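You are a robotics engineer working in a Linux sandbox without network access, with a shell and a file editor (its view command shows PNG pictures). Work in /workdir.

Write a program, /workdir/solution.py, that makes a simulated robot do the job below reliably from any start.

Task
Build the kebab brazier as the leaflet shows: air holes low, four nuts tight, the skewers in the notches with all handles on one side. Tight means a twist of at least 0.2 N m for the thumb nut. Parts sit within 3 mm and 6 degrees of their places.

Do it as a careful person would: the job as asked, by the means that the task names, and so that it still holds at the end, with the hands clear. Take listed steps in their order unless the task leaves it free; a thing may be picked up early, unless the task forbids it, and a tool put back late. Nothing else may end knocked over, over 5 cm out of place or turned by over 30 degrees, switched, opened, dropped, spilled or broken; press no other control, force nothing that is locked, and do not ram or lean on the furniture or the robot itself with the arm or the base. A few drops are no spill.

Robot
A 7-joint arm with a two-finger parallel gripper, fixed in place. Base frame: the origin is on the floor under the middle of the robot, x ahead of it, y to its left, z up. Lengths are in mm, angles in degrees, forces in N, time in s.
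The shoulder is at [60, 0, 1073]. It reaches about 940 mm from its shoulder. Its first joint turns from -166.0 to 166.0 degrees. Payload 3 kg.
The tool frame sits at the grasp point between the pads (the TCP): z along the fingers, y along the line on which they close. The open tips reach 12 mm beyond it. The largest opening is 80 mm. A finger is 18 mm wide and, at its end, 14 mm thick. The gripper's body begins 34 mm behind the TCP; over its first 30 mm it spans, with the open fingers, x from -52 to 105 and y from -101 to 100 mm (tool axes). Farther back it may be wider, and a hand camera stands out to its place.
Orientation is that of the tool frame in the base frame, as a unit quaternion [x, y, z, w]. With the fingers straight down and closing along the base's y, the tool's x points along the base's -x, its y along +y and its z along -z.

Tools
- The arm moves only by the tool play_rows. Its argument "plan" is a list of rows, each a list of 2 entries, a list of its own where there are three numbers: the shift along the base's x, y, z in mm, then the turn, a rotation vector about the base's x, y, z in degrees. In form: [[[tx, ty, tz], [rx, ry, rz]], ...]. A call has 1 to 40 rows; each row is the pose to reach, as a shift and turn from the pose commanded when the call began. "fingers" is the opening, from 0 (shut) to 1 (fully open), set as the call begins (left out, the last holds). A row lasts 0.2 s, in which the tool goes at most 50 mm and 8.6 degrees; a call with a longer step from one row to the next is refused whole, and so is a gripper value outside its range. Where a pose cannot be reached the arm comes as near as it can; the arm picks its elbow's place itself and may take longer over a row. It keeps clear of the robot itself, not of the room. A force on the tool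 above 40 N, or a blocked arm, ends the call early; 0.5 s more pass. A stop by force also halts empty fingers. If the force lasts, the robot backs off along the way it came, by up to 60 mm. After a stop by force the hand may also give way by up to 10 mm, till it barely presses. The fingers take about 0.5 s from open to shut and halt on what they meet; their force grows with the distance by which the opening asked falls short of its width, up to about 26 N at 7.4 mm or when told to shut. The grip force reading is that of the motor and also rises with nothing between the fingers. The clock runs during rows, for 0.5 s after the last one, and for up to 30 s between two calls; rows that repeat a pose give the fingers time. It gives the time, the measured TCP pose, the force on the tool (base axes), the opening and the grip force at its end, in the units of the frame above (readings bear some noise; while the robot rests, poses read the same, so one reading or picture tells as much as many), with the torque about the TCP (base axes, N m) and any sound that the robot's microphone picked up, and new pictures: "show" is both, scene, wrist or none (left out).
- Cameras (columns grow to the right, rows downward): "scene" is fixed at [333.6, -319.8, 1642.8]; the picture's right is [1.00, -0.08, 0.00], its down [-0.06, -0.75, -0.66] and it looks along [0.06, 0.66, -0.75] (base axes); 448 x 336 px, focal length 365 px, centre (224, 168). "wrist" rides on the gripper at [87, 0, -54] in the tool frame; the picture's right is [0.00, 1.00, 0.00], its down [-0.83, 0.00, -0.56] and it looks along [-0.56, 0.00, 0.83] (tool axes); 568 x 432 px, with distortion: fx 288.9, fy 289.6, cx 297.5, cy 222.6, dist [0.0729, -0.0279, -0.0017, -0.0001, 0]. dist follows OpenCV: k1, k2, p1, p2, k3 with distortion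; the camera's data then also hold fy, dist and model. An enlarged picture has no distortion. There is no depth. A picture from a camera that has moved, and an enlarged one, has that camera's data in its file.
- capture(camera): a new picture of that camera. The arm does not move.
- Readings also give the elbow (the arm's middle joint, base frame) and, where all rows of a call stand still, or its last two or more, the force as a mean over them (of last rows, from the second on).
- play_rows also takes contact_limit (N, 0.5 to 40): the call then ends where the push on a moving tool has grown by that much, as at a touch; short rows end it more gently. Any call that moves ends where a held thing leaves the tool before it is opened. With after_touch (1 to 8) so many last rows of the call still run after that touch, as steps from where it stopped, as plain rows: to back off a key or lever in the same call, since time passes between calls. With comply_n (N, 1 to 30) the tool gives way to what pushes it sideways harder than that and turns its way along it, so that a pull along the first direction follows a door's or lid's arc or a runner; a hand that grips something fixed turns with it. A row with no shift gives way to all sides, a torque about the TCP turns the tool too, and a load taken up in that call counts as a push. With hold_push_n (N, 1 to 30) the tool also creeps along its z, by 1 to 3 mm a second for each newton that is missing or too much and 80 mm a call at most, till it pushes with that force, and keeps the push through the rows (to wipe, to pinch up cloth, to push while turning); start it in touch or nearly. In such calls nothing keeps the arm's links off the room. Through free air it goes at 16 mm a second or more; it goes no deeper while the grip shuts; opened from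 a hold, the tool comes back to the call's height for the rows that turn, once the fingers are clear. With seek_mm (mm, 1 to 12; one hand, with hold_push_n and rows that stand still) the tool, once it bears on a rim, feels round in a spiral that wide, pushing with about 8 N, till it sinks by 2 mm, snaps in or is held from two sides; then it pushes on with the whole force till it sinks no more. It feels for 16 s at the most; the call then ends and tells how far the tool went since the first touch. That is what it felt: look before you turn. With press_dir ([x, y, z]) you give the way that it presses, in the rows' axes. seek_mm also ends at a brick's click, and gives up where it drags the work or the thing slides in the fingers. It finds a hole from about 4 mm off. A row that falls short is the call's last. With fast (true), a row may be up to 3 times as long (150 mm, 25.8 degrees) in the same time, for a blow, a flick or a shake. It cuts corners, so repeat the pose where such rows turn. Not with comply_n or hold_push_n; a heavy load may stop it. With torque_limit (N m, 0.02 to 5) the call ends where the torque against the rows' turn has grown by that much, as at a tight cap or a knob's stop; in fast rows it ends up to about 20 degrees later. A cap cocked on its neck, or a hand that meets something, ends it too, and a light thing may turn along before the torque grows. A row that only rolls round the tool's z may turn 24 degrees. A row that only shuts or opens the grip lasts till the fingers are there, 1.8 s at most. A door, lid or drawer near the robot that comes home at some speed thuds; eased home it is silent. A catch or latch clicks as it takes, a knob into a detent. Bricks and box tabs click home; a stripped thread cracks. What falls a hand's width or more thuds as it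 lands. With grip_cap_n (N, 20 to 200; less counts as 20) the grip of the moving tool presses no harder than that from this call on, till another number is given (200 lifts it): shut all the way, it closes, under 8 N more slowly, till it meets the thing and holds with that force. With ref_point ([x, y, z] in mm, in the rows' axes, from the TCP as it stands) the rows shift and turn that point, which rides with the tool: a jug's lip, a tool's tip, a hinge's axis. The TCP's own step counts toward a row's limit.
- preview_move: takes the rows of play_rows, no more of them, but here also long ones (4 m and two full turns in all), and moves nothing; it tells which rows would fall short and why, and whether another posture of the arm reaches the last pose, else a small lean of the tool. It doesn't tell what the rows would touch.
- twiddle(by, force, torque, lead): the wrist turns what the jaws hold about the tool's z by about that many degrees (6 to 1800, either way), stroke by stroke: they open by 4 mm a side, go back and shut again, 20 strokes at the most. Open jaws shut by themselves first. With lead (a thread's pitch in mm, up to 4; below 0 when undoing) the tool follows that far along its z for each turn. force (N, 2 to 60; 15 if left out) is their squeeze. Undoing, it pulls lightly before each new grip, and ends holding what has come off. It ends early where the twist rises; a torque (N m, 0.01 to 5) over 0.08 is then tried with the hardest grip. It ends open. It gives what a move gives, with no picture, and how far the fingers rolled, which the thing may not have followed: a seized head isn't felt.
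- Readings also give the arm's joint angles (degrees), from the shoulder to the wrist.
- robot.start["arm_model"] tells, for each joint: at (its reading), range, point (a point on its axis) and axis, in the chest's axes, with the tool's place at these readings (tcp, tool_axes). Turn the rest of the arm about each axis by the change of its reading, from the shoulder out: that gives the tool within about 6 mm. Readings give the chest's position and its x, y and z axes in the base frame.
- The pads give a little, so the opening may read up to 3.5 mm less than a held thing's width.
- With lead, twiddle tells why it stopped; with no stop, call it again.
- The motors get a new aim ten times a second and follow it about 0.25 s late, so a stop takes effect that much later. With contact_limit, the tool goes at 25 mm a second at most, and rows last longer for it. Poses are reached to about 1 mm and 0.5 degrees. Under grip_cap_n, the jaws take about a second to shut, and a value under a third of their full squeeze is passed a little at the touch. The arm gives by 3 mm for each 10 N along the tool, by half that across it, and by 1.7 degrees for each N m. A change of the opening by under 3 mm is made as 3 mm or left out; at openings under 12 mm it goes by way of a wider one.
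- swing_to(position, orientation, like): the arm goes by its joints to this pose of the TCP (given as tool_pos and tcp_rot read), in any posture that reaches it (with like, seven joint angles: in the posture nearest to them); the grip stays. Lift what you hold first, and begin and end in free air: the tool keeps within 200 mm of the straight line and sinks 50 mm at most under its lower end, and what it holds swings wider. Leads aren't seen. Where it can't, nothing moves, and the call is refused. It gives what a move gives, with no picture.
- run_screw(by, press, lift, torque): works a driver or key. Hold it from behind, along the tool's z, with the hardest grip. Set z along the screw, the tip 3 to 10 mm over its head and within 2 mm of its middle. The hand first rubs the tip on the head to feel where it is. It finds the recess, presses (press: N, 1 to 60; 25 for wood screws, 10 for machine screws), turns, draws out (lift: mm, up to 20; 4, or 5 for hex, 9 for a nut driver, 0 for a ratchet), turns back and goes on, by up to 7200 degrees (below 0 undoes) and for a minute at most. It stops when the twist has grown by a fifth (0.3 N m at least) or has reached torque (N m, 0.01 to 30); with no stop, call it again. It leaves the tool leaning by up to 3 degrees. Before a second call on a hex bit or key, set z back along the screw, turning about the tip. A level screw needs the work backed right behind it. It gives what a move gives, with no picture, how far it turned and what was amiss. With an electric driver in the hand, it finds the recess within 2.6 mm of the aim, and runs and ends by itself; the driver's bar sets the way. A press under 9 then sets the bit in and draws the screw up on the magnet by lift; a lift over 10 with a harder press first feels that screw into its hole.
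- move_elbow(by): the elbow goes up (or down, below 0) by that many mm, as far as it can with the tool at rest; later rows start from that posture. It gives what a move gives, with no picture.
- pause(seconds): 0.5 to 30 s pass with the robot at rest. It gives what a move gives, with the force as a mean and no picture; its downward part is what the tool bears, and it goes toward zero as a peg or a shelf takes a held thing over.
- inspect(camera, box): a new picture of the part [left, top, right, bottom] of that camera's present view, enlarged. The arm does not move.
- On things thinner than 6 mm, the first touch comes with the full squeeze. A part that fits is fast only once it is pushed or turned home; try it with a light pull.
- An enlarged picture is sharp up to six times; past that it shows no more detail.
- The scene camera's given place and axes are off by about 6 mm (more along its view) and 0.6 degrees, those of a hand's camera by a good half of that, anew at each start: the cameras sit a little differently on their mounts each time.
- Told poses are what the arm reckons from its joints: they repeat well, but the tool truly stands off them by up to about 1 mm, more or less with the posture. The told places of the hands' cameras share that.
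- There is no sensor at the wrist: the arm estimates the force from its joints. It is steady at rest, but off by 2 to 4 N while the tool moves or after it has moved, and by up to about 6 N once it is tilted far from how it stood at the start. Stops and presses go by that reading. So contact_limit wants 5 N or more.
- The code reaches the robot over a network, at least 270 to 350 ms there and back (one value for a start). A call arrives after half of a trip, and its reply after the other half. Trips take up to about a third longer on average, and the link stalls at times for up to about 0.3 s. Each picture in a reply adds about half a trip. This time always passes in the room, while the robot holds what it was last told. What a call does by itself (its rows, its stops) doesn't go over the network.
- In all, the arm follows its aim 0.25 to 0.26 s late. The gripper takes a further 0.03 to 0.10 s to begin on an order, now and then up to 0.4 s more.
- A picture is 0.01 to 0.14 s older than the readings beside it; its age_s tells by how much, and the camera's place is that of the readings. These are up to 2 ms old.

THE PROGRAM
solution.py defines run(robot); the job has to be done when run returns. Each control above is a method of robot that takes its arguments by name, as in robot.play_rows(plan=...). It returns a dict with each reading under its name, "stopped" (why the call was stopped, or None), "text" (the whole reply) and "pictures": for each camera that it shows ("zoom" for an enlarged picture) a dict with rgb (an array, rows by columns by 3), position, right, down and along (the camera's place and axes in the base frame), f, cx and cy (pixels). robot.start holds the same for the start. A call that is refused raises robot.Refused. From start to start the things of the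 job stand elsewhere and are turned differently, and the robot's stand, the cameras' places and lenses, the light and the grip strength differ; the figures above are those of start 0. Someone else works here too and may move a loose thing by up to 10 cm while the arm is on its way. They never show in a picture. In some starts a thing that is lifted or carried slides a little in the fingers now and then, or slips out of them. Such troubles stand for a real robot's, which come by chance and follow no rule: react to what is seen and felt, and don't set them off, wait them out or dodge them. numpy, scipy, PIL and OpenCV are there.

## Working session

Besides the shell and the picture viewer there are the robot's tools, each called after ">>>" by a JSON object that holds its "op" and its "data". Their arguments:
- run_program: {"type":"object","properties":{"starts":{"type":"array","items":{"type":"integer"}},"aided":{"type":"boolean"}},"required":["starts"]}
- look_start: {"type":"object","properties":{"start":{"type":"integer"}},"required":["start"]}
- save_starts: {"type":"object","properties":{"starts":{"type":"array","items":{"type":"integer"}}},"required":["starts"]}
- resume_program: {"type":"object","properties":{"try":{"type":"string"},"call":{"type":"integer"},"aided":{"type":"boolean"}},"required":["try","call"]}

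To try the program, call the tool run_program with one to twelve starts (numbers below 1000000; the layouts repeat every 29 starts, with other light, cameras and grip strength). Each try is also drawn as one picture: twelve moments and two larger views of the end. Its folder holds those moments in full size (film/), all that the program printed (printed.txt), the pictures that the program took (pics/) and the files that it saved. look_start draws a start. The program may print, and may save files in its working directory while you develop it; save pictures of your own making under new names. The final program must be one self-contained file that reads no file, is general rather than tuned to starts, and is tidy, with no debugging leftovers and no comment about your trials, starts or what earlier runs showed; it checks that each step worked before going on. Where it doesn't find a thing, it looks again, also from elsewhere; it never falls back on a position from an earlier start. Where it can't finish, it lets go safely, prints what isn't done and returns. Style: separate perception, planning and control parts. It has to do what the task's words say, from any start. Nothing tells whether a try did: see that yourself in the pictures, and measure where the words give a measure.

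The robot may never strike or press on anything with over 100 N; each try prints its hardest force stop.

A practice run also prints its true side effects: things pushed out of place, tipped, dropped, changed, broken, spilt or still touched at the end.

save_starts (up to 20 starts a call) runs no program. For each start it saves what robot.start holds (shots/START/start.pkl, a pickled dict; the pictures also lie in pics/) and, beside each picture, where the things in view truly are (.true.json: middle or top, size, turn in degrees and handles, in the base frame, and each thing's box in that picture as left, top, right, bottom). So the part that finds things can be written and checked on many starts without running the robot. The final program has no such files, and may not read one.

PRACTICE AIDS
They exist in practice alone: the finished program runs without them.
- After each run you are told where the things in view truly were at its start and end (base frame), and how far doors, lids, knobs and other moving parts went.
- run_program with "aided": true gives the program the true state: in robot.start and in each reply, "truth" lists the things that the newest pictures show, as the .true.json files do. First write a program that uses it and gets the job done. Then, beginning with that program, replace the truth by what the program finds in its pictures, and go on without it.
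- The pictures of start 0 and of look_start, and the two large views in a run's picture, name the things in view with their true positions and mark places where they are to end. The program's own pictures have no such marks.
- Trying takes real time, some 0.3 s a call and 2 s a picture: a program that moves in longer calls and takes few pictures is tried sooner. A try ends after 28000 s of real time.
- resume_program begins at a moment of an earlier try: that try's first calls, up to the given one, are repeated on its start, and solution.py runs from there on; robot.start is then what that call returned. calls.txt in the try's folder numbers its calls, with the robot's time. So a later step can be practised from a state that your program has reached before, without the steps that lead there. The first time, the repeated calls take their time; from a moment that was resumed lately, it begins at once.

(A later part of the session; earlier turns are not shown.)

```bash
cd /workdir; cat src/45_scene.py src/47_tracking.py
```

```text
# ----------------------------------------------------------------------------
# Perception: what stands where on the table
# ----------------------------------------------------------------------------

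STOCK = {BASE: 1, GRATE: 1, RAIL: 2, RACK: 1, REST: 1, POST: 4, NUT: 4, LEAFLET: 1, SKEWER: 5}
TABLE_HEIGHTS = (640.0, 860.0)


def nearest_views(views, point, count=5):
    showing = [view for view in views if sample(view.clear(), view.project(point)).item() > 0.5]
    return sorted(showing, key=lambda view: np.linalg.norm(view.position - point))[:count]


def likeness(views, colour, points):
    """How much some points look like a colour, as a mean over the pictures that show them."""
    shown, alike = np.sum([(sample(view.clear(), view.project(points)).sum(),
                            sample(view.cue(colour.likeness) * view.clear(), view.project(points)).sum())
                           for view in views], axis=0)
    return alike / max(shown, 1e-6)


def break_in_edge(views, frame):
    """How much the gleaming edge along a frame's x fades at the origin, as between two plates."""
    gap, flanks = (transform(frame, box(xs, (-1, 0, 1), [0])) for xs in (spaced(-8, 8, 4), (-40, -32, -24, 24, 32, 40)))
    return likeness(views, GLEAM, flanks) - likeness(views, GLEAM, gap)


def work_centre(picture):
    """Roughly where the job lies, from the red and brass things in the scene camera's picture."""
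    rgb = picture["rgb"].reshape(-1, 3).astype(float)
    view = View(picture, balance=1 / np.median(rgb, axis=0))
    pixels = np.argwhere((view.cue(RED.likeness) > 0.5) | (view.cue(BRASS.likeness) > 0.5))[:, ::-1]
    points = view.at_height(pixels, np.mean(TABLE_HEIGHTS) + 20)
    points = points[np.abs(np.linalg.norm(points[:, :2], axis=1) - 650) < 350]
    if len(points) < 10:
        return None
    crowd = cKDTree(points).query_ball_point(points, 300)
    return np.median(points[max(crowd, key=len)], axis=0)


def find_base(views, centre):
    """The base's pose, which also tells the table's height."""
    found = []
    for height in spaced(*TABLE_HEIGHTS, 20):
        space = ColourSpace(views, (*centre[:2], height), 550, 24, cell=5.0)
        found += space.search(BASE.patches, np.eye(4), BASE.folds, least=0.5)[:1]
    for _, guess in sorted(found, key=lambda entry: -entry[0])[:3]:
        fit = fit_pose(nearest_views(views, guess[:3, 3]), BASE.features, guess, (15, 15, 20, 0, 0, 5), 20)
        if fit.support > 0.3:
            return fit.pose
    return None


class Scene:
    """The things that have been found, and the ground: the part of the table that they span."""

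    def __init__(self, base):
        self.table = base[2, 3]
        self.base = Thing(BASE, base)
        self.things = [self.base]
        self.ground = np.zeros((0, 2), np.float32)

    def supposing(self, gone=(), added=()):
        """The scene as it would be after a change."""
        scene = copy(self)
        scene.things = [thing for thing in self.things if thing not in gone] + list(added)
        return scene

    def of_kind(self, *kinds):
        return [thing for thing in self.things if thing.kind in kinds]

    def solid(self, *without):
        return Solid.union([thing.solid for thing in self.things if thing not in without])

    def loose(self, *kinds):
        return [thing for thing in self.of_kind(*kinds) if thing.carrier is not self.base]

    def riders(self, carrier):
        return [thing for thing in self.things if thing.carrier is carrier]

    def move(self, thing, frame):
        for rider in self.riders(thing):
            rider.pose = frame @ inverse(thing.pose) @ rider.pose
        thing.pose = frame

    def missing(self):
        return [kind for kind, count in STOCK.items() if len(self.of_kind(kind)) < count]

    def review(self, views, place):
        """Check the loose things round a place, and seek those that are gone."""
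        for thing in self.loose(POST, GRATE, RAIL, NUT, SKEWER):
            if np.linalg.norm((thing.centre - place)[:2]) < 130:
                self.things.remove(thing)
        self.take_stock(views)

    def take_stock(self, views):
        """Find the things that are still missing."""
        space = ColourSpace(views, self.base.pose[:3, 3], 750)
        for kind in self.missing():
            for thing in self.discover(kind, space, STOCK[kind] - len(self.of_kind(kind))):
                if kind is RACK:
                    self.things += [Thing(plate, thing.pose @ place, thing) for plate, place in RACK_LOAD]
        feet = np.vstack([thing.skin for thing in self.things])
        self.ground = cv2.convexHull(np.float32(np.vstack([self.ground, feet[feet[:, 2] < self.table + 12, :2]])))[:, 0]

    def discover(self, kind, space, count):
        guesses = [guess for stance in kind.stances for guess in space.search(kind.patches, stance, kind.folds)]
        found = []
        for _, guess in sorted(guesses, key=lambda entry: -entry[0]):
            if len(found) < count and not self.is_taken(kind, guess):
                fit = self.examine(kind, guess, space.views)
                if fit.support > 0.4 and not self.is_taken(kind, fit.pose):
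                    found.append(Thing(kind, fit.pose))
                    self.things.append(found[-1])
        return found

    def is_taken(self, kind, frame):
        """Whether a known thing stands where this one is thought to show its colour."""
        patch = kind.patches[0]
        points = transform(frame, patch.solid.skin(10.0))
        alike = [thing for thing in self.things if thing.kind.patches[0].colour is patch.colour]
        taken = self.solid().grown(1) + Solid.union(thing.solid.grown((2, 2, 30)) for thing in alike)
        return taken.contains(points).mean() > 0.3

    def laid(self, frame, stance):
        """A stance on the table, at a pose's place and heading."""
        return level_pose(*frame[:2, 3], self.table, yaw_of(frame)) @ shift(*-stance[:2, 3]) @ stance

    def examine(self, kind, guess, views):
        """The best fit of a thing near a rough guess."""
        middle = pose(kind.patches[0].solid.frames[:, :3, 3].mean(0))
        views = nearest_views(views, transform(guess, middle[:3, 3]))
        others = self.solid()

        def fit(features, start, spread, search):
            return fit_pose(views, features, start, spread, search, middle, others)

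        if kind is SKEWER:
            guess = fit(kind.features[:1], guess, (8, 5, 8, 0, 8, 8), 7).pose
            ways = [guess @ middle @ turn(z=way) @ inverse(middle) for way in (0, 180)]
            resting = [fit(kind.features, self.laid(way @ middle, stance @ middle) @ inverse(middle), (4, 3, 0, 0, 0, 3), 6)
                       for way in ways for stance in kind.stances[:2]]
            free = [fit(kind.features, way @ middle @ turn(y=dip) @ inverse(middle), (3, 2, 3, 0, 6, 3), 6)
                    for way in ways for dip in (-5, 0, 5)]
            fits = resting + [each._replace(count=0.9 * each.count) for each in free
                              if lowest(kind.solid.at(each.pose)) > self.table - 5]
        elif kind is RACK:
            edges, faces = ([piece for plate, place in RACK_LOAD for piece in placed(place, plate.features[index].shape)]
                            for index in (0, 1))
            features = [Feature(edges, STEEL), Feature(faces + kind.features[0].shape, WOOD)]
            rough = max((fit(features, guess @ shift(along), (10, 3, 0, 0, 0, 2), 6) for along in (-16, -8, 0, 8, 16)),
                        key=lambda each: each.count).pose
            guess = max(kind.twins(rough), key=lambda twin: break_in_edge(views, twin @ shift(0, -SLOT_PITCH, 65)))
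            fits = [fit(features, guess, (3, 3, 0, 0, 0, 1), 3)]
        elif kind is NUT:
            fits = [fit(kind.features, guess @ shift(3 * x, 3 * y), (5, 5, 0, 0, 0, 0), 4) for x, y in CORNERS]
        elif kind is POST:
            fits = [fit(kind.features, guess @ turn(z=yaw), (5, 5, 0, 0, 0, 20), 5) for yaw in (0, 30, 60)]
        else:
            search = 15 if kind is LEAFLET else 7
            fits = [fit(kind.features, guess, (search, search, 0, 0, 0, 4), search)]
        return max(fits, key=lambda each: each.count)
# ----------------------------------------------------------------------------
# Perception: following a known thing from close by
# ----------------------------------------------------------------------------

def track_standing(scene, thing, views, search, held=NOTHING):
    """The fit of a thing that should still be about where it was."""
    kind = thing.kind
    features = kind.features[:1] if kind in PLATES else kind.features
    loose = 1.5 * (kind is SKEWER)
    turning = {POST: 8.0, NUT: 0.0}.get(kind, 1.5)
    return fit_pose(views, features, thing.pose, (search, search, loose, loose, loose, turning), search,
                    inverse(thing.pose) @ pose(thing.centre), scene.solid(thing) + held)


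def track_base(scene, view, held):
    """The base as it shows from the arm's present posture."""
    return fit_pose([view], BASE.features, scene.base.pose, (1, 1, 0, 0, 0, 0.3), 3,
                    others=scene.solid(scene.base) + held)


def track_held(thing, view, tool):
    """The fit of a thing between the pads, where it may have slid and swung."""
    features = [Feature(each.shape, MIRROR) for each in thing.kind.features] if thing.kind in PLATES else thing.kind.features
    pivot = inverse(thing.pose) @ tool
    starts = [tool @ shift(z=slip) @ turn(y=swing) @ inverse(pivot) for swing, slip in ((0, 0), (-4, 2), (4, 2))]
    fits = [fit_pose([view], features, start, (1.5, 0.5, 2, 0.5, 3, 0.5), 3, pivot) for start in starts]
    return max(fits, key=lambda fit: fit.count * (1.05 if fit is fits[0] else 1))


def track_seated(scene, thing, view):
    """The fit of a thing that has just been let go of."""
    features = thing.kind.features[:1] if thing.kind in PLATES else thing.kind.features
    turning = {POST: 5.0, NUT: 0.0}.get(thing.kind, 1.5)
    return fit_pose([view], features, thing.pose, (2, 2, 0, 0, 0, turning), 4, pose(thing.kind.middle),
                    scene.solid(thing).grown(-1))
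```

```bash
cd /workdir; cat src/50_kinematics.py src/55_grips.py src/60_planner.py
```

```text
# ----------------------------------------------------------------------------
# Planning: the arm's kinematics
# ----------------------------------------------------------------------------

class Kinematics:
    """Forward and inverse kinematics, with the elbow kept up unless the wrist needs it aside."""

    STRETCH_MARGIN = 4.0
    JOINT_MARGIN = np.array([10.0, 8.0, 10.0, 6.0, 10.0, 8.0, 8.0])
    SWIVELS = (0, 30, -30, 60, -60)

    def __init__(self, start):
        model = start["arm_model"]
        chest = pose(start["chest position"], np.array(start["chest axes"], float).T)
        self.rest = np.array(model["at"], float)
        self.limits = np.array(model["range"], float)
        self.points = transform(chest, model["point"])
        self.axes = unit(np.array(model["axis"], float) @ chest[:3, :3].T)
        self.tool = chest @ pose(model["tcp"], Rotation.from_matrix(np.array(model["tool_axes"]).T).as_matrix())
        self.shoulder = self.points[1]
        self.span = np.linalg.norm(self.points[3] - self.points[1]) + np.linalg.norm(self.points[5] - self.points[3])
        wrist = transform(inverse(self.tool), self.points[5])
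        self.wrist_back, self.wrist_aside = -wrist[2], np.hypot(wrist[0], wrist[1])

    def chain(self, joints):
        """The tool's pose and each joint's point and axis."""
        frame, points, axes = np.eye(4), [], []
        for point, axis, change in zip(self.points, self.axes, joints - self.rest):
            points.append(frame[:3, :3] @ point + frame[:3, 3])
            axes.append(frame[:3, :3] @ axis)
            link = turn(*(axis * change))
            link[:3, 3] = point - link[:3, :3] @ point
            frame = frame @ link
        return frame @ self.tool, np.array(points), np.array(axes)

    def forward(self, joints):
        return self.chain(joints)[0]

    def way(self, start, end, step):
        """The tool's poses as the joints go evenly from one posture to another, by at most step degrees."""
        return [self.forward(start + share * (end - start))
                for share in spaced(0, 1, step / max(np.abs(end - start).max(), step))]

    def slack(self, tool):
        """How many mm of the arm's length are to spare at a pose."""
        shoulder = transform(inverse(tool), self.shoulder)
        aside = np.hypot(shoulder[0], shoulder[1]) - self.wrist_aside
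        return self.span - self.STRETCH_MARGIN - np.hypot(aside, shoulder[2] + self.wrist_back)

    def azimuth(self, point):
        return bearing(point - self.shoulder)

    def radius(self, point):
        return float(np.linalg.norm((point - self.shoulder)[:2]))

    def leeway(self, joints):
        """How many degrees each joint may still turn."""
        return np.minimum(joints - self.limits[:, 0], self.limits[:, 1] - joints)

    def solve(self, tool):
        """Joint angles for a pose, or None if it is out of reach or too near a joint's end."""
        if self.slack(tool) < 0:
            return None
        azimuth = self.azimuth(transform(tool, (0, 0, -self.wrist_back)))
        plain = np.array([azimuth, 25.0, 0.0, 105.0, 0.0, 55.0, azimuth - bearing(np.cross(UP, tool[:3, 1])) + 180])
        for swivel in self.SWIVELS:
            joints = self.converge(tool, plain, swivel)
            if joints is None or np.all(self.leeway(joints) > self.JOINT_MARGIN):
                return joints
            plain = plain if swivel else joints
        return None

    def converge(self, tool, joints, swivel):
        for _ in range(40):
            frame, points, axes = self.chain(joints)
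            error = np.r_[tool[:3, 3] - frame[:3, 3], 5 * rotation_between(frame, tool), swivel - joints[2]]
            if np.linalg.norm(error) < 0.3:
                middle = self.limits[6].mean()
                return np.r_[joints[:6], middle + wrap(joints[6] - middle)]
            jacobian = np.vstack([np.radians(np.cross(axes, frame[:3, 3] - points)).T, 5 * axes.T, np.eye(7)[2]])
            step = np.linalg.solve(jacobian.T @ jacobian + 0.002 * np.eye(7), jacobian.T @ error)
            joints = joints + step * min(1.0, 25 / np.abs(step).max())
        return None
# ----------------------------------------------------------------------------
# Planning: the leaflet's steps, and the ways to take each thing
# ----------------------------------------------------------------------------

POST_TOP = FLOOR + WALL
SKEWER_OFFSET = 23.5
SEATS = {POST: [shift(ROD_X * x, ROD_Y * y, FLOOR) for x, y in CORNERS],
         LONG_PLATE: [shift(0, y, FLOOR) for y in both(ROD_Y)],
         SHORT_PLATE: [level_pose(x, 0, FLOOR, 90) for x in both(ROD_X)],
         GRATE: [shift(0, 0, FLOOR)],
         RAIL: [shift(0, y, POST_TOP) for y in both(ROD_Y)],
         NUT: [shift(ROD_X * x, ROD_Y * y, POST_TOP + 6) for x, y in CORNERS],
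         SKEWER: [level_pose(NOTCH_PITCH * notch, -SKEWER_OFFSET, POST_TOP + 9, 90) for notch in range(-2, 3)]}
STEPS = list(SEATS)

Grip = namedtuple("Grip", "tool width cost exact")
PITCHES = (0, 6, -6, 13, -13, 21, -21, 32, 45)
FINE_PITCHES = (*PITCHES, 17, -17, 26, -26, 38)


def grips(width, spots, pitches=PITCHES, rolls=(0,), yaws=(0,), exact=True):
    """Grips in a thing's own frame: at each spot (x, height of the fingertips, cost) with each lean of the tool.

    Only an exact grip serves to put the thing in its seat; the others serve to set it aside.
    """
    found = []
    for (x, tips, cost), pitch, roll, yaw in product(spots, pitches, rolls, yaws):
        tool = downward((x, 0, 0), yaw, pitch, roll)
        rise = tips - transform(tool, box(both(9), [0], [12]))[:, 2].min()
        found.append(Grip(shift(z=rise) @ tool, width, cost + abs(pitch) / 5 + abs(roll) / 2, exact))
    return found


GRIPS = {POST: grips(22, [(0, 42, 0), (0, 45, 4)], FINE_PITCHES)
         + grips(22, [(0, 48, 12)], FINE_PITCHES, exact=False)
         + grips(31, [(0, 42, 14), (0, 46, 18)], FINE_PITCHES, yaws=(22, -22, 45), exact=False),
         LONG_PLATE: grips(3, [(27, 42, 0), (0, 42, 2), (-27, 42, 4)], PITCHES[:7]),
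         SHORT_PLATE: grips(3, [(0, 44, 0)], PITCHES[:7]),
         GRATE: grips(8, [(0, 35, 0)]),
         RAIL: grips(6, [(0, 8, 0)]),
         NUT: grips(26, [(0, 14, 0)], [0]) + grips(26, [(0, 14, 0)], FINE_PITCHES[1:], exact=False),
         SKEWER: grips(16, [(-70, -7, 0), (-90, -7, 5), (-108, -7, 10)], PITCHES, (0, 10, -10, 20, -20), (0, 180))
         + grips(5, [(5, -6, 10), (-35, -5, 13), (45, -6, 13), (5, -4.5, 14), (45, -3.2, 20)], PITCHES, (0,), (0, 180))}
TOW_GRIPS = grips(3, [(0, 26, 0)], [0]) + grips(3, [(0, 38, 2), (30, 38, 8)], PITCHES[:5])
# ----------------------------------------------------------------------------
# Planning: which thing to take, how, and by what way
# ----------------------------------------------------------------------------

Hold = namedtuple("Hold", "frame tool opening cost")
Plan = namedtuple("Plan", "thing grip pick place carrier cost")


class Obstacles:
    """The table and the things on it."""

    HORIZON = 15.0

    def __init__(self, scene, *without):
        self.clouds = [np.ascontiguousarray(thing.skin.T) for thing in scene.things if thing not in without]
        self.lows = np.array([cloud.min(1) for cloud in self.clouds]) - self.HORIZON
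        self.highs = np.array([cloud.max(1) for cloud in self.clouds]) + self.HORIZON
        self.table = scene.table

    def gap(self, solid, with_table=True):
        corners = np.vstack(solid.corners())
        low, high = corners.min(0), corners.max(0)
        gaps = [self.HORIZON, low[2] - self.table if with_table else np.inf]
        for index in np.flatnonzero(np.all((self.lows < high) & (self.highs > low), axis=1)):
            cloud = self.clouds[index]
            near = np.all((cloud > low[:, None] - self.HORIZON) & (cloud < high[:, None] + self.HORIZON), axis=0)
            gaps.append(solid.gap(cloud[:, near]))
        return min(gaps)


class Planner:
    CRUISE = 135.0
    HANDLING = 6.0
    AWKWARD = 20.0
    TOW_LIMIT = 40.0
    PICK_SLACKS = (20.0, 15.0, 10.0)
    RELEASE_SLACKS = (13.0, 9.0)

    def __init__(self, kinematics, scene):
        self.kinematics = kinematics
        self.scene = scene

    def aloft(self, tool, load=NOTHING, height=CRUISE):
        """The pose straight over another in which hand and load clear all that stands on the table."""
        solid = (HAND_BODY + finger_solid(40) + load).at(tool)
        return shift(z=self.scene.table + height - lowest(solid)) @ tool

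    def strain(self, tool):
        """How near a pose takes the arm to its limits; None if beyond them."""
        joints = self.kinematics.solve(tool)
        if joints is None:
            return None
        return (3 * ramp(self.kinematics.leeway(joints), 3 * Kinematics.JOINT_MARGIN, 0).sum() + abs(joints[2]) / 15
                + 5 * ramp(self.kinematics.slack(tool), 15, 0))

    def try_hold(self, kind, frame, grip, obstacles, slacks):
        """The hand on a thing that lies at a pose, if it gets there from above."""
        tool = frame @ grip.tool
        above = self.aloft(tool, kind.solid.at(inverse(grip.tool)))
        if min(self.kinematics.slack(tool), self.kinematics.slack(above)) < 0:
            return None
        way = [tool, shift(z=25) @ tool]
        body = min(obstacles.gap(HAND_BODY.at(each)) for each in way + [above])
        if body < 3:
            return None
        gaps = {slack: obstacles.gap(Solid.union(finger_solid(grip.width + slack).at(each) for each in way))
                for slack in slacks}
        slack = max(slacks, key=lambda each: min(gaps[each], each / 2) + each / 100)
        if gaps[slack] < 0.5:
            return None
        strains = [self.strain(tool), self.strain(above)]
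        if None in strains:
            return None
        cost = max(strains) + 12 * ramp(body, 11, 3) ** 2 + 12 * ramp(gaps[slack], 4.5, 0.5) ** 2
        return Hold(frame, tool, grip.width + slack, cost)

    def hold(self, kind, frame, grip, obstacles, slacks, leans=(0,)):
        """The best hold on any of a thing's twins; a plate may lean a little in its slot."""
        best = None
        for lean, twin in product(leans, kind.twins(frame)):
            if best is None or best.cost > max(abs(lean), 0.5):
                hold = self.try_hold(kind, twin @ turn(x=lean), grip, obstacles, slacks)
                if hold is not None and (best is None or hold.cost + abs(lean) < best.cost):
                    best = hold._replace(cost=hold.cost + abs(lean))
        return best

    def pick(self, thing, grip, obstacles):
        leans = (0, 2.5, -2.5, 5, -5) if thing.carrier is not None and thing.carrier.kind is RACK else (0,)
        return self.hold(thing.kind, thing.pose, grip, obstacles, self.PICK_SLACKS, leans)

    def direct(self, thing):
        """The best way to take a thing straight to a free seat, or None."""
        around, rest, best = Obstacles(self.scene), Obstacles(self.scene, thing), None
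        seats = self.free_seats(thing.kind, [other for other in self.scene.loose(thing.kind) if other is not thing])
        for grip in sorted(GRIPS[thing.kind], key=lambda each: each.cost):
            if best is not None and grip.cost + 2 >= best.cost:
                break
            pick = self.pick(thing, grip, around) if grip.exact else None
            for rank, seat in enumerate(seats if pick else ()):
                cost = grip.cost + pick.cost + 5 * rank
                if best is None or cost < best.cost:
                    place = self.hold(thing.kind, seat, grip, rest, self.RELEASE_SLACKS)
                    if place is not None and (best is None or cost + place.cost < best.cost):
                        best = Plan(thing, grip, pick, place, self.scene.base, cost + place.cost)
        return best

    def free_seats(self, kind, waiting=()):
        """The seats that are still empty, those farthest from the waiting things first."""
        seated = [thing.pose for thing in self.scene.of_kind(kind) if thing.carrier is self.scene.base]
        seats = [self.scene.base.pose @ seat for seat in SEATS[kind]]
        return sorted((seat for seat in seats if all(distance(seat, taken) > 15 for taken in seated)),
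                      key=lambda seat: -min((distance(seat, thing.pose) for thing in waiting), default=0))

    def next_plan(self, kind):
        """What to put in next: an easy thing, and one near the base before the work is in its way."""
        plans = [plan for plan in map(self.direct, self.scene.loose(kind)) if plan is not None]
        return min(plans, default=None, key=lambda plan: plan.cost + 50 * self.is_covered(plan.thing)
                   + distance(plan.thing.pose, self.scene.base.pose) / 25)

    def next_move(self, kind):
        """The next thing to do toward a step, or None if the arm can get at none of its things."""
        begun = len(self.free_seats(kind)) < len(SEATS[kind])
        return ((None if begun else self.clearing(kind) or self.towing(kind)) or self.next_plan(kind)
                or next(filter(None, map(self.aside, self.scene.loose(kind))), None) or self.towing(kind))

    def supposing(self, gone=(), added=()):
        return Planner(self.kinematics, self.scene.supposing(gone, added))

    def after(self, plan):
        return self.supposing([plan.thing], [Thing(plan.thing.kind, plan.place.frame, plan.carrier)])

    def at_step(self, kind):
        """A planner for the time when the steps before one are done."""
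        earlier = STEPS[:STEPS.index(kind)]
        return self.supposing(self.scene.loose(*earlier), [Thing(each, seat, self.scene.base) for each in earlier
                                                           for seat in self.free_seats(each)])

    def outlook(self, thing):
        """What it will cost to take a thing straight to its seat, as the last of its step."""
        others = [other for other in self.scene.loose(thing.kind) if other is not thing]
        seated = [Thing(thing.kind, seat, self.scene.base) for seat in self.free_seats(thing.kind, [thing])[:len(others)]]
        plan = self.at_step(thing.kind).supposing(others, seated).direct(thing)
        return np.inf if plan is None else plan.cost

    def prospect(self, thing):
        """The same, with a halt on the way if need be."""
        cost = self.outlook(thing)
        plan = self.aside(thing) if cost == np.inf and thing.carrier is None else None
        return cost if plan is None else plan.cost + self.HANDLING

    def clearing(self, step):
        """A way to set aside a thing that the work of a step would hem in, or None."""
        later = STEPS[STEPS.index(step) + 1:]
        for thing in self.scene.loose(*later):
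            if thing.carrier is None and self.scene.base.solid.gap(thing.skin.T) < 130:
                cost = self.outlook(thing)
                now = self.aside(thing) if cost > self.AWKWARD else None
                if now is not None and now.cost + self.HANDLING < cost:
                    then = self.at_step(later[0]).aside(thing)
                    if then is None or then.cost > now.cost + 4:
                        return now
        return None

    def berths(self, thing, stance, count=14):
        """Some free places on the table, the roomiest first."""
        cell, ground = 4.0, self.scene.ground
        origin = ground.min(0) - 10 * cell
        inside = np.zeros(((ground.max(0) - origin) / cell + 10).astype(int)[::-1], np.uint8)
        cv2.fillConvexPoly(inside, np.int32((ground - origin) / cell), 1)
        free = np.ones_like(inside)
        taken = np.int32((np.hstack(Obstacles(self.scene, thing).clouds)[:2].T - origin) / cell)
        taken = taken[np.all((taken >= 0) & (taken < inside.shape[::-1]), axis=1)]
        free[taken[:, 1], taken[:, 0]] = 0
        room = cv2.distanceTransform(free, cv2.DIST_L2, 3) * cell * inside
        spots = np.argwhere(room[::3, ::3] > 15)[:, ::-1] * 3 * cell + origin
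        spots = np.c_[spots, np.full(len(spots), self.scene.table)]
        away = np.linalg.norm((spots - self.scene.base.centre)[:, :2], axis=1)
        radii = np.linalg.norm((spots - self.kinematics.shoulder)[:, :2], axis=1)
        appeal = 40 * ramp(away, 120, 240) - np.maximum(np.abs(radii - 590) - 110, 0)
        stance = shift(*-transform(stance, thing.kind.middle)[:2]) @ stance
        footprint = spread_out(transform(stance, thing.kind.skin), 30)
        yaws = np.arange(0, 360 / min(thing.kind.folds, 4) if tilt_of(stance) < 1 else 360, 22.5)
        rooms = np.array([sample(room, (spots[:, None] + transform(turn(z=yaw), footprint) - np.r_[origin, 0])[..., :2]
                                 / cell).min(1) for yaw in yaws])
        merit = np.where(rooms > 14, np.minimum(rooms, 60) + appeal, -np.inf)
        for _ in range(count):
            way, spot = np.unravel_index(merit.argmax(), merit.shape)
            if np.isinf(merit[way, spot]):
                return
            yield level_pose(*spots[spot], yaws[way]) @ stance
            merit[np.ix_(np.abs(wrap(yaws - yaws[way])) < 50, np.linalg.norm(spots - spots[spot], axis=1) < 50)] = -np.inf

    def aside(self, thing):
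        """A way to set a thing down where it can be taken from when its step comes, or None."""
        around, rest, best = Obstacles(self.scene), Obstacles(self.scene, thing), None
        picks = [(grip, self.pick(thing, grip, around)) for grip in GRIPS[thing.kind]]
        picks = sorted(((grip, pick) for grip, pick in picks if pick), key=lambda entry: entry[0].cost + entry[1].cost)
        for berth in self.berths(thing, thing.kind.stances[0]) if picks else ():
            for grip, pick in picks[:12]:
                place = self.hold(thing.kind, berth, grip, rest, self.RELEASE_SLACKS)
                if place is not None:
                    parked = Thing(thing.kind, place.frame)
                    cost = grip.cost + pick.cost + place.cost + self.supposing([thing], [parked]).outlook(parked)
                    if cost < (np.inf if best is None else best.cost):
                        best = Plan(thing, grip, pick, place, None, cost)
                    break
            if best is not None and best.cost < picks[0][0].cost + picks[0][1].cost + 6:
                break
        return best

    def towing(self, step):
        """A way to draw the rack nearer by one of its plates, if it stands too far or in the way; or None."""
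        rack = self.scene.of_kind(RACK)[0]
        plates = self.scene.riders(rack)
        wanted = [thing for thing in self.scene.loose(step)
                  if rack.solid.gap(thing.skin.T) < 100 and self.prospect(thing) > (25 if thing in plates else 60)]
        if not wanted:
            return None
        limit = self.TOW_LIMIT - distance(rack.pose, rack.home)
        inward = -rack.pose[:3, 1] * np.sign(rack.pose[:3, 1] @ (rack.centre - self.kinematics.shoulder))
        around, rest = Obstacles(self.scene), Obstacles(self.scene, rack, *plates)
        firm = Obstacles(self.scene, rack, *plates, *self.scene.loose(GRATE, RAIL))
        picks = [(plate, grip, self.pick(plate, grip, around)) for plate, grip in product(plates, TOW_GRIPS)]
        plans = []
        for length in np.arange(10, limit + 1, 5):
            pull = pose(inward * length)
            if firm.gap(rack.solid.at(pull), with_table=False) < 3:
                break
            moved = Thing(RACK, pull @ rack.pose)
            riders = {plate: Thing(plate.kind, pull @ plate.pose, moved) for plate in plates}
            planner = self.supposing([rack, *plates], [moved, *riders.values()])
            onward = max(planner.prospect(riders.get(thing, thing)) for thing in wanted)
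            onward += length / 5 + 8 * (rest.gap(rack.solid.at(pull), with_table=False) < 3)
            for plate, grip, pick in picks if onward < np.inf else ():
                place = pick and self.try_hold(plate.kind, pull @ pick.frame, grip, rest, self.RELEASE_SLACKS)
                if place:
                    lever = abs((plate.centre - rack.centre) @ rack.pose[:3, 0])
                    plans.append(Plan(plate, grip, pick, place, rack, grip.cost + pick.cost + onward + lever / 3))
        return min(plans, default=None, key=lambda plan: plan.cost)

    def is_covered(self, thing):
        """Whether another thing lies over it."""
        over = Solid.union(thing.solid.grown(-2).at(shift(z=height)) for height in (12, 24, 36))
        return any(over.contains(other.skin).any() for other in self.scene.things
                   if other is not thing and other.kind not in (BASE, RACK, REST, LEAFLET)
                   and np.linalg.norm(other.centre - thing.centre) < 250)

    def route(self, joints, goal, load, opening):
        """The stops of a way through free air."""
        hand, obstacles = HAND_BODY + finger_solid(opening) + load, Obstacles(self.scene)
        start = self.kinematics.forward(joints)
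        needed = min(10.0, obstacles.gap(hand.at(start)) - 2, obstacles.gap(hand.at(goal)) - 2)

        def is_free(stops):
            postures = [joints] + [self.kinematics.solve(stop) for stop in stops]
            if any(posture is None for posture in postures):
                return False
            return all(obstacles.gap(hand.at(tool)) >= needed for first, second in zip(postures, postures[1:])
                       for tool in self.kinematics.way(first, second, 5))

        def drawn_in(tool, rise):
            inward = max(self.kinematics.radius(tool[:3, 3]) - 580, 0) * heading(self.kinematics.azimuth(tool[:3, 3]))
            return pose(rise * UP - inward) @ tool

        for stops in ([goal], [drawn_in(goal, 40), goal], [drawn_in(start, 40), goal],
                      *[[drawn_in(start, rise), drawn_in(goal, rise), goal] for rise in (40, 110, 190)]):
            if is_free(stops):
                return stops
        raise Setback("there is no free way for the arm")
```

```bash
cd /workdir; cat src/70_arm.py src/75_survey.py src/80_handler.py src/90_builder.py
```

```text
# ----------------------------------------------------------------------------
# Control: the arm and the gripper
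# ----------------------------------------------------------------------------

class Arm:
    """Moves to absolute poses and keeps the latest readings."""

    FULL_OPENING = 80.0
    ROW_TIME = 0.2
    MOST_ROWS = 40

    def __init__(self, robot):
        self.robot = robot
        self.kinematics = Kinematics(robot.start)
        self.read(robot.start)
        self.aim = self.pose.copy()

    def read(self, reply):
        self.pose = pose(reply["tool_pos"], Rotation.from_quat(reply["tcp_rot"]).as_matrix())
        self.joints = np.array(reply["joint angles"], float)
        self.opening = reply["opening"]
        self.stopped = reply.get("stopped")

    def order(self, control, aim, **arguments):
        try:
            self.read(control(**arguments))
        except self.robot.Refused as refusal:
            raise Setback(f"the robot refused a move: {refusal}") from refusal
        self.aim = self.pose.copy() if self.stopped or aim is None else aim.copy()

    def swing(self, tool):
        """Go by the joints to a pose; row by row along the same way if the robot finds none."""
        joints = self.kinematics.solve(tool)
        try:
            self.order(self.robot.swing_to, tool, position=tool[:3, 3].tolist(), like=joints.tolist(),
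                       orientation=Rotation.from_matrix(tool[:3, :3]).as_quat().tolist())
        except Setback:
            self.trace(self.kinematics.way(self.joints, joints, 2.5)[1:] + [tool])
        if not self.stopped:
            self.order(self.robot.pause, tool, seconds=0.5)

    def play(self, poses, opening=None, **options):
        if opening is not None:
            options["fingers"] = float(np.clip(opening / self.FULL_OPENING, 0, 1))
        plan = [[(row[:3, 3] - self.aim[:3, 3]).tolist(), rotation_between(self.aim, row).tolist()] for row in poses]
        self.order(self.robot.play_rows, poses[-1], plan=plan, **options)

    def trace(self, poses):
        for first in range(0, len(poses), self.MOST_ROWS):
            self.play(poses[first:first + self.MOST_ROWS])
            if self.stopped:
                break

    def slide(self, tool, speed=120.0, **options):
        """Go straight to a pose, easing in and out."""
        rows = max(distance(self.aim, tool) / (speed * self.ROW_TIME), angle(self.aim, tool) / 5.0, 1.0)
        rows = min(int(np.ceil(rows)), self.MOST_ROWS - 1)
        shares = 0.5 - 0.5 * np.cos(np.pi * np.arange(1, rows + 1) / rows)
        self.play([blend(self.aim, tool, share) for share in shares] + [tool], **options)

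    def set_opening(self, width):
        self.play([self.aim] * 4, opening=width)

    def twiddle(self, **arguments):
        self.order(self.robot.twiddle, None, **arguments)


class Eye:
    """The camera on the hand."""

    def __init__(self, robot, arm):
        self.robot = robot
        self.arm = arm
        self.lens = View(robot.start["pictures"]["wrist"])
        self.mount = inverse(arm.pose) @ self.lens.told
        self.correction = np.eye(4)
        self.balance = np.ones(3)

    def shoot(self, part=None):
        """A picture, or an enlarged part of it, placed by the tool's own reading."""
        if part is None:
            picture = self.robot.capture(camera="wrist")["pictures"]["wrist"]
        else:
            picture = self.robot.inspect(camera="wrist", box=part)["pictures"]["zoom"]
        return Shot(dict(picture, position=(self.arm.pose @ self.mount)[:3, 3]), self.arm.pose, self.arm.opening)

    def view(self, shot):
        return View(shot.picture, self.correction, self.balance, finger_solid(shot.opening).at(shot.tool))

    def look(self):
        return self.view(self.shoot())

    def look_closely(self, solid, margin=40):
        """A view that is enlarged round those corners of a solid that lie in the picture."""
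        whole = self.lens.size
        pixels = self.lens.pixels(transform(inverse(self.arm.pose @ self.mount @ self.correction), np.vstack(solid.corners())))
        pixels = pixels[np.all((pixels > 10) & (pixels < whole - 10), axis=1)]
        share = np.max((np.ptp(pixels, axis=0) + 2 * margin) / whole) if len(pixels) else 1.0
        if share > 0.7:
            return self.look()
        first = np.clip((pixels.min(0) + pixels.max(0) - whole * share) / 2, 0, whole * (1 - share))
        return self.view(self.shoot(np.r_[first, first + whole * share].astype(int).tolist()))
# ----------------------------------------------------------------------------
# Control: the first look over the table
# ----------------------------------------------------------------------------

Station = namedtuple("Station", "aside radius yaw pitch")
FIRST_STATIONS = [[Station(aside, 600, 180, 17) for aside in group]
                  for group in ((20, 0, -20), (-45, 45), (70, -70), (-95, 95))]
MAIN_STATIONS = [Station(-46, 610, 180, 17), Station(-20, 480, 180, 25), Station(20, 480, 180, 25),
                 Station(44, 600, 180, 17), Station(24, 720, 335, 22), Station(-24, 720, 335, 22)]
SPARE_STATIONS = [Station(-55, 720, 300, 22), Station(-55, 460, 180, 25), Station(0, 440, 180, 28),
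                  Station(55, 460, 180, 25), Station(50, 720, 300, 22), Station(0, 720, 335, 22)]


class Surveyor:
    """Looks the table over, calibrates the hand's camera and builds the scene."""

    HEIGHT = 330.0

    def __init__(self, robot, arm, eye):
        self.robot = robot
        self.arm = arm
        self.eye = eye
        self.kinematics = arm.kinematics

    def visit(self, tools):
        shots = []
        for tool in tools:
            if self.kinematics.solve(tool) is not None:
                self.arm.swing(tool)
                shots.append(self.eye.shoot())
        return shots

    def station_poses(self, stations, centre, height):
        middle = self.kinematics.azimuth(centre)
        foot = np.r_[self.kinematics.shoulder[:2], height]
        return [downward(foot + radius * heading(middle + aside), middle + aside + yaw, pitch)
                for aside, radius, yaw, pitch in stations]

    def seek_base(self):
        centre = work_centre(self.robot.start["pictures"]["scene"])
        if centre is None:
            centre = np.r_[self.arm.pose[:2, 3], np.mean(TABLE_HEIGHTS)]
        shots = []
        for stations in FIRST_STATIONS:
            shots += self.visit(self.station_poses(stations, centre, self.kinematics.shoulder[2]))
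            self.eye.balance = table_balance([shot.picture for shot in shots], centre)
            pads = pad_view(shots, self.eye.balance)
            self.eye.correction = inverse(pads.told) @ pads.pose
            base = find_base([self.eye.view(shot) for shot in shots], centre)
            if base is not None:
                return shots, base
        raise Setback("the base is nowhere to be seen")

    def survey(self):
        if self.arm.opening < Arm.FULL_OPENING - 2:
            self.arm.set_opening(Arm.FULL_OPENING)
        shots, base = self.seek_base()
        centre = base[:3, 3]
        azimuth = self.kinematics.azimuth(centre)
        shots += self.visit(self.station_poses(MAIN_STATIONS, centre, centre[2] + self.HEIGHT))
        shots += self.visit([downward(centre + (0, 0, 255) + 20 * heading(azimuth + yaw), azimuth + yaw, 14)
                             for yaw in (345, 270, 180, 95)])
        self.eye.balance = table_balance([shot.picture for shot in shots], centre)
        views = [self.eye.view(shot) for shot in shots]
        self.eye.correction, base = calibrate(views, pad_view(shots, self.eye.balance), shots[0], base)
        scene = Scene(max(BASE.twins(base), key=lambda twin: twin[:3, 1] @ heading(azimuth)))
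        scene.take_stock(views)
        if scene.missing():
            shots = self.visit(self.station_poses(SPARE_STATIONS, centre, centre[2] + self.HEIGHT))
            scene.take_stock(views + [self.eye.view(shot) for shot in shots])
        return scene
# ----------------------------------------------------------------------------
# Control: taking things and setting them down
# ----------------------------------------------------------------------------

class Handler:
    """Carries out plans, and keeps the scene up to date as it does."""

    LAST_LOOK = 40.0
    HOVER = ROD_TOP + 9
    SEEN = 0.35
    SEATED = 4.5
    TIGHT = 0.3
    OFFSETS = [(0, 0), (2.5, 0), (-2.5, 0), (0, 2.5), (0, -2.5)]

    def __init__(self, arm, eye, planner):
        self.arm = arm
        self.eye = eye
        self.planner = planner
        self.scene = planner.scene
        self.held = None
        self.in_hand = np.eye(4)

    @property
    def load(self):
        return NOTHING if self.held is None else self.held.kind.solid.at(self.in_hand)

    def check_hold(self):
        if self.held is not None:
            self.held.pose = self.arm.pose @ self.in_hand
            if self.arm.opening < 1.0:
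                thing, self.held = self.held, None
                raise Setback(f"the {thing.kind.name} slipped out", thing.centre)

    def slide(self, tool, speed=120.0, **options):
        self.arm.slide(tool, speed, **options)
        self.check_hold()

    def rise(self):
        aloft = self.planner.aloft(self.arm.aim, self.load)
        if aloft[2, 3] > self.arm.aim[2, 3] + 1:
            self.slide(aloft)

    def travel(self, tool):
        for stop in self.planner.route(self.arm.joints, tool, self.load, self.arm.opening):
            self.arm.swing(stop)
            self.check_hold()
            if self.arm.stopped:
                raise Setback("the arm was stopped on its way")

    def sight(self, thing, view, search):
        """Update a thing's pose from a picture."""
        fit = track_standing(self.scene, thing, [view], search, self.load.at(self.arm.pose))
        if fit.support < self.SEEN or fit.count < 15:
            raise Setback(f"the {thing.kind.name} is not where it was", thing.centre)
        self.scene.move(thing, fit.pose)

    def grasp(self, plan):
        thing, grip = plan.thing, plan.grip
        twin = inverse(thing.pose) @ plan.pick.frame
        self.travel(self.planner.aloft(plan.pick.tool, thing.kind.solid.at(inverse(grip.tool))))
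        self.sight(thing, self.eye.look(), 7)
        self.slide(shift(z=self.LAST_LOOK) @ thing.pose @ twin @ grip.tool, opening=plan.pick.opening)
        self.sight(thing, self.eye.look(), 3)
        tool = thing.pose @ twin @ grip.tool
        self.slide(shift(z=self.LAST_LOOK - 10) @ tool)
        self.slide(tool, 40, contact_limit=8)
        if distance(self.arm.pose, tool) > 4:
            raise Setback(f"the hand did not get round the {thing.kind.name}", thing.centre)
        if self.arm.stopped:
            self.slide(shift(z=1.5) @ self.arm.aim)
        self.arm.set_opening(0)
        if not 0.6 * grip.width - 0.5 < self.arm.opening < grip.width + 2.5:
            self.arm.set_opening(plan.pick.opening)
            raise Setback(f"the fingers did not close on the {thing.kind.name}", thing.centre)
        miss = transform(inverse(self.arm.pose), tool[:3, 3])
        self.in_hand = shift(miss[0], 0, miss[2]) @ inverse(grip.tool)

    def lift(self, thing):
        self.scene.things.remove(thing)
        self.held, thing.carrier = thing, None
        self.slide(shift(z=22) @ self.arm.aim, 40)
        self.rise()

    def watch_load(self, view, least=1.8):
        """Take note if the held thing has moved between the pads; gives by how many degrees it has swung."""
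        fit = track_held(self.held, view, self.arm.pose)
        seen = inverse(self.arm.pose) @ fit.pose
        swing = rotation_between(self.in_hand, seen)[1]
        if fit.support < self.SEEN or fit.count < 15 or max(distance(seen, self.in_hand), abs(swing) / 1.4) < least:
            return 0.0
        self.in_hand = seen
        self.check_hold()
        return swing

    def watch_base(self, view):
        """Where the base seems to stand from here."""
        base = self.scene.base
        fit = track_base(self.scene, view, self.load.at(self.arm.pose))
        if fit.tried > 60 and fit.support < 0.2:
            raise Setback("the base is not where it was", base.centre)
        if fit.count < 40 or fit.support < 0.6:
            return base.pose
        if distance(fit.pose, base.pose) > 1.8 or angle(fit.pose, base.pose) > 0.6:
            self.scene.move(base, fit.pose)
        return fit.pose

    def hover(self, place, offset):
        """Hold the thing just over a place, moved along the tool's x and y; gives the tool's pose down there."""
        tool = place @ inverse(self.in_hand)
        tool = pose(offset[0] * np.cross(UP, tool[:3, 1]) + offset[1] * tool[:3, 1]) @ tool
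        self.slide(shift(z=self.scene.table + self.HOVER - lowest(self.load.at(tool))) @ tool)
        return tool

    def lower(self, tool, push):
        """Go down till the held thing meets something; gives how far over the goal that was."""
        self.slide(shift(z=-2.5) @ tool, 30, contact_limit=push)
        return self.arm.pose[2, 3] - tool[2, 3]

    def look_at_load(self):
        return self.eye.look_closely(self.load.at(self.arm.pose))

    def enter(self, tool):
        """Start a plate into its slots. An end that catches only swings it, too lightly to be felt."""
        self.lower(shift(z=WALL - 7) @ tool, 6)
        return self.watch_load(self.look_at_load())

    def insert(self, place, reach):
        """Lower the held thing to a place, feeling about for the way in."""
        offsets, offset = iter(self.OFFSETS), np.zeros(2)
        for attempt in range(len(self.OFFSETS) + 1):
            self.hover(place, offset)
            self.watch_load(self.look_at_load(), 0.0 if attempt else 1.8)
            tool = self.hover(place, offset)
            swing = self.enter(tool) if self.held.kind in PLATES else 0.0
            if abs(swing) > 2:
                offset = offset - (2.5 * np.sign(swing), 0)
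            elif self.lower(tool, 6) < reach or self.lower(tool, 11) < reach:
                return
            else:
                offset = np.array(next(offsets, (0, 0)))
            self.slide(shift(z=self.scene.table + self.HOVER - lowest(self.load.at(self.arm.aim))) @ self.arm.aim)
        raise Setback(f"the {self.held.kind.name} does not go in")

    def deliver(self, plan):
        thing, carrier, place = self.held, plan.carrier, plan.place.frame
        seat = None if carrier is None else inverse(carrier.pose) @ place
        self.travel(self.planner.aloft(plan.place.tool, self.load))
        view = self.eye.look()
        self.watch_load(view, 2.5)
        if carrier is self.scene.base:
            place = self.watch_base(view) @ seat
        self.insert(place, self.SEATED + NUT_TRAVEL * (thing.kind is NUT and carrier is self.scene.base))
        self.held = None
        thing.pose, thing.carrier = place, carrier
        self.scene.things.append(thing)
        self.arm.set_opening(plan.place.opening)

    def tighten(self, nut, twin):
        """Screw a nut down from where it lies on its rod's thread."""
        tight = nut.pose @ twin
        height = NUT_TRAVEL
        for _ in range(7):
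            self.slide(shift(z=max(height, 1.0)) @ tight, 40)
            self.arm.twiddle(by=min(1800, 360 * (max(height, 1.0) + 1.3)), lead=1, torque=self.TIGHT)
            height = self.arm.pose[2, 3] - tight[2, 3]
            tight = pose(tight[:3, 3], downward((0, 0, 0), yaw_of(self.arm.pose))[:3, :3])
            if "torque" in (self.arm.stopped or ""):
                self.arm.twiddle(by=90, lead=1, torque=1.5 * self.TIGHT)
                return
        raise Setback("a nut does not come tight")

    def inspect(self, thing):
        return track_seated(self.scene, thing, self.eye.look())

    def tow(self, plan):
        pull = pose(plan.place.tool[:3, 3] - plan.pick.tool[:3, 3])
        start = self.arm.pose
        self.slide(pull @ self.arm.aim, 20, contact_limit=20)
        self.scene.move(plan.carrier, pose((self.arm.pose - start)[:3, 3] * (1, 1, 0)) @ plan.carrier.pose)
        self.arm.set_opening(plan.place.opening)
        self.rise()

    def carry_out(self, plan):
        self.grasp(plan)
        if plan.carrier is not None and plan.carrier.kind is RACK:
            return self.tow(plan)
        self.lift(plan.thing)
        self.deliver(plan)
        if plan.thing.kind is NUT and plan.carrier is not None:
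            self.tighten(plan.thing, plan.grip.tool)
        self.rise()
        self.inspect(plan.thing)
# ----------------------------------------------------------------------------
# The job
# ----------------------------------------------------------------------------

class Builder:
    PATIENCE = 8

    def __init__(self, robot):
        self.arm = Arm(robot)
        self.eye = Eye(robot, self.arm)
        self.surveyor = Surveyor(robot, self.arm, self.eye)
        self.scene = self.surveyor.survey()
        self.planner = Planner(self.arm.kinematics, self.scene)
        self.handler = Handler(self.arm, self.eye, self.planner)

    def recover(self, setback):
        if self.handler.held is not None:
            raise setback
        self.handler.rise()
        if setback.place is not None:
            self.scene.review(self.look_round(setback.place), setback.place)

    def look_round(self, place):
        kinematics, views = self.arm.kinematics, []
        azimuth = kinematics.azimuth(place)
        centre = np.r_[place[:2], self.scene.table] - max(kinematics.radius(place) - 720, 0) * heading(azimuth)
        for yaw in (345, 270, 180, 95):
            tool = downward(centre + (0, 0, 240) + 20 * heading(azimuth + yaw), azimuth + yaw, 14)
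            if kinematics.solve(tool) is not None:
                self.handler.travel(tool)
                if self.arm.opening < Arm.FULL_OPENING - 2:
                    self.arm.set_opening(Arm.FULL_OPENING)
                views.append(self.eye.look())
        return views

    def do_step(self, kind):
        setbacks = 0
        while self.planner.free_seats(kind):
            try:
                plan = self.planner.next_move(kind)
                if plan is None:
                    setbacks = self.PATIENCE
                    raise Setback(f"no {kind.name} can be taken")
                self.handler.carry_out(plan)
            except Setback as setback:
                setbacks += 1
                if setbacks > self.PATIENCE:
                    raise
                self.recover(setback)

    def build(self):
        for kind in STEPS:
            self.do_step(kind)


def run(robot):
    try:
        Builder(robot).build()
    except Setback as setback:
        print("Not done:", setback)
```

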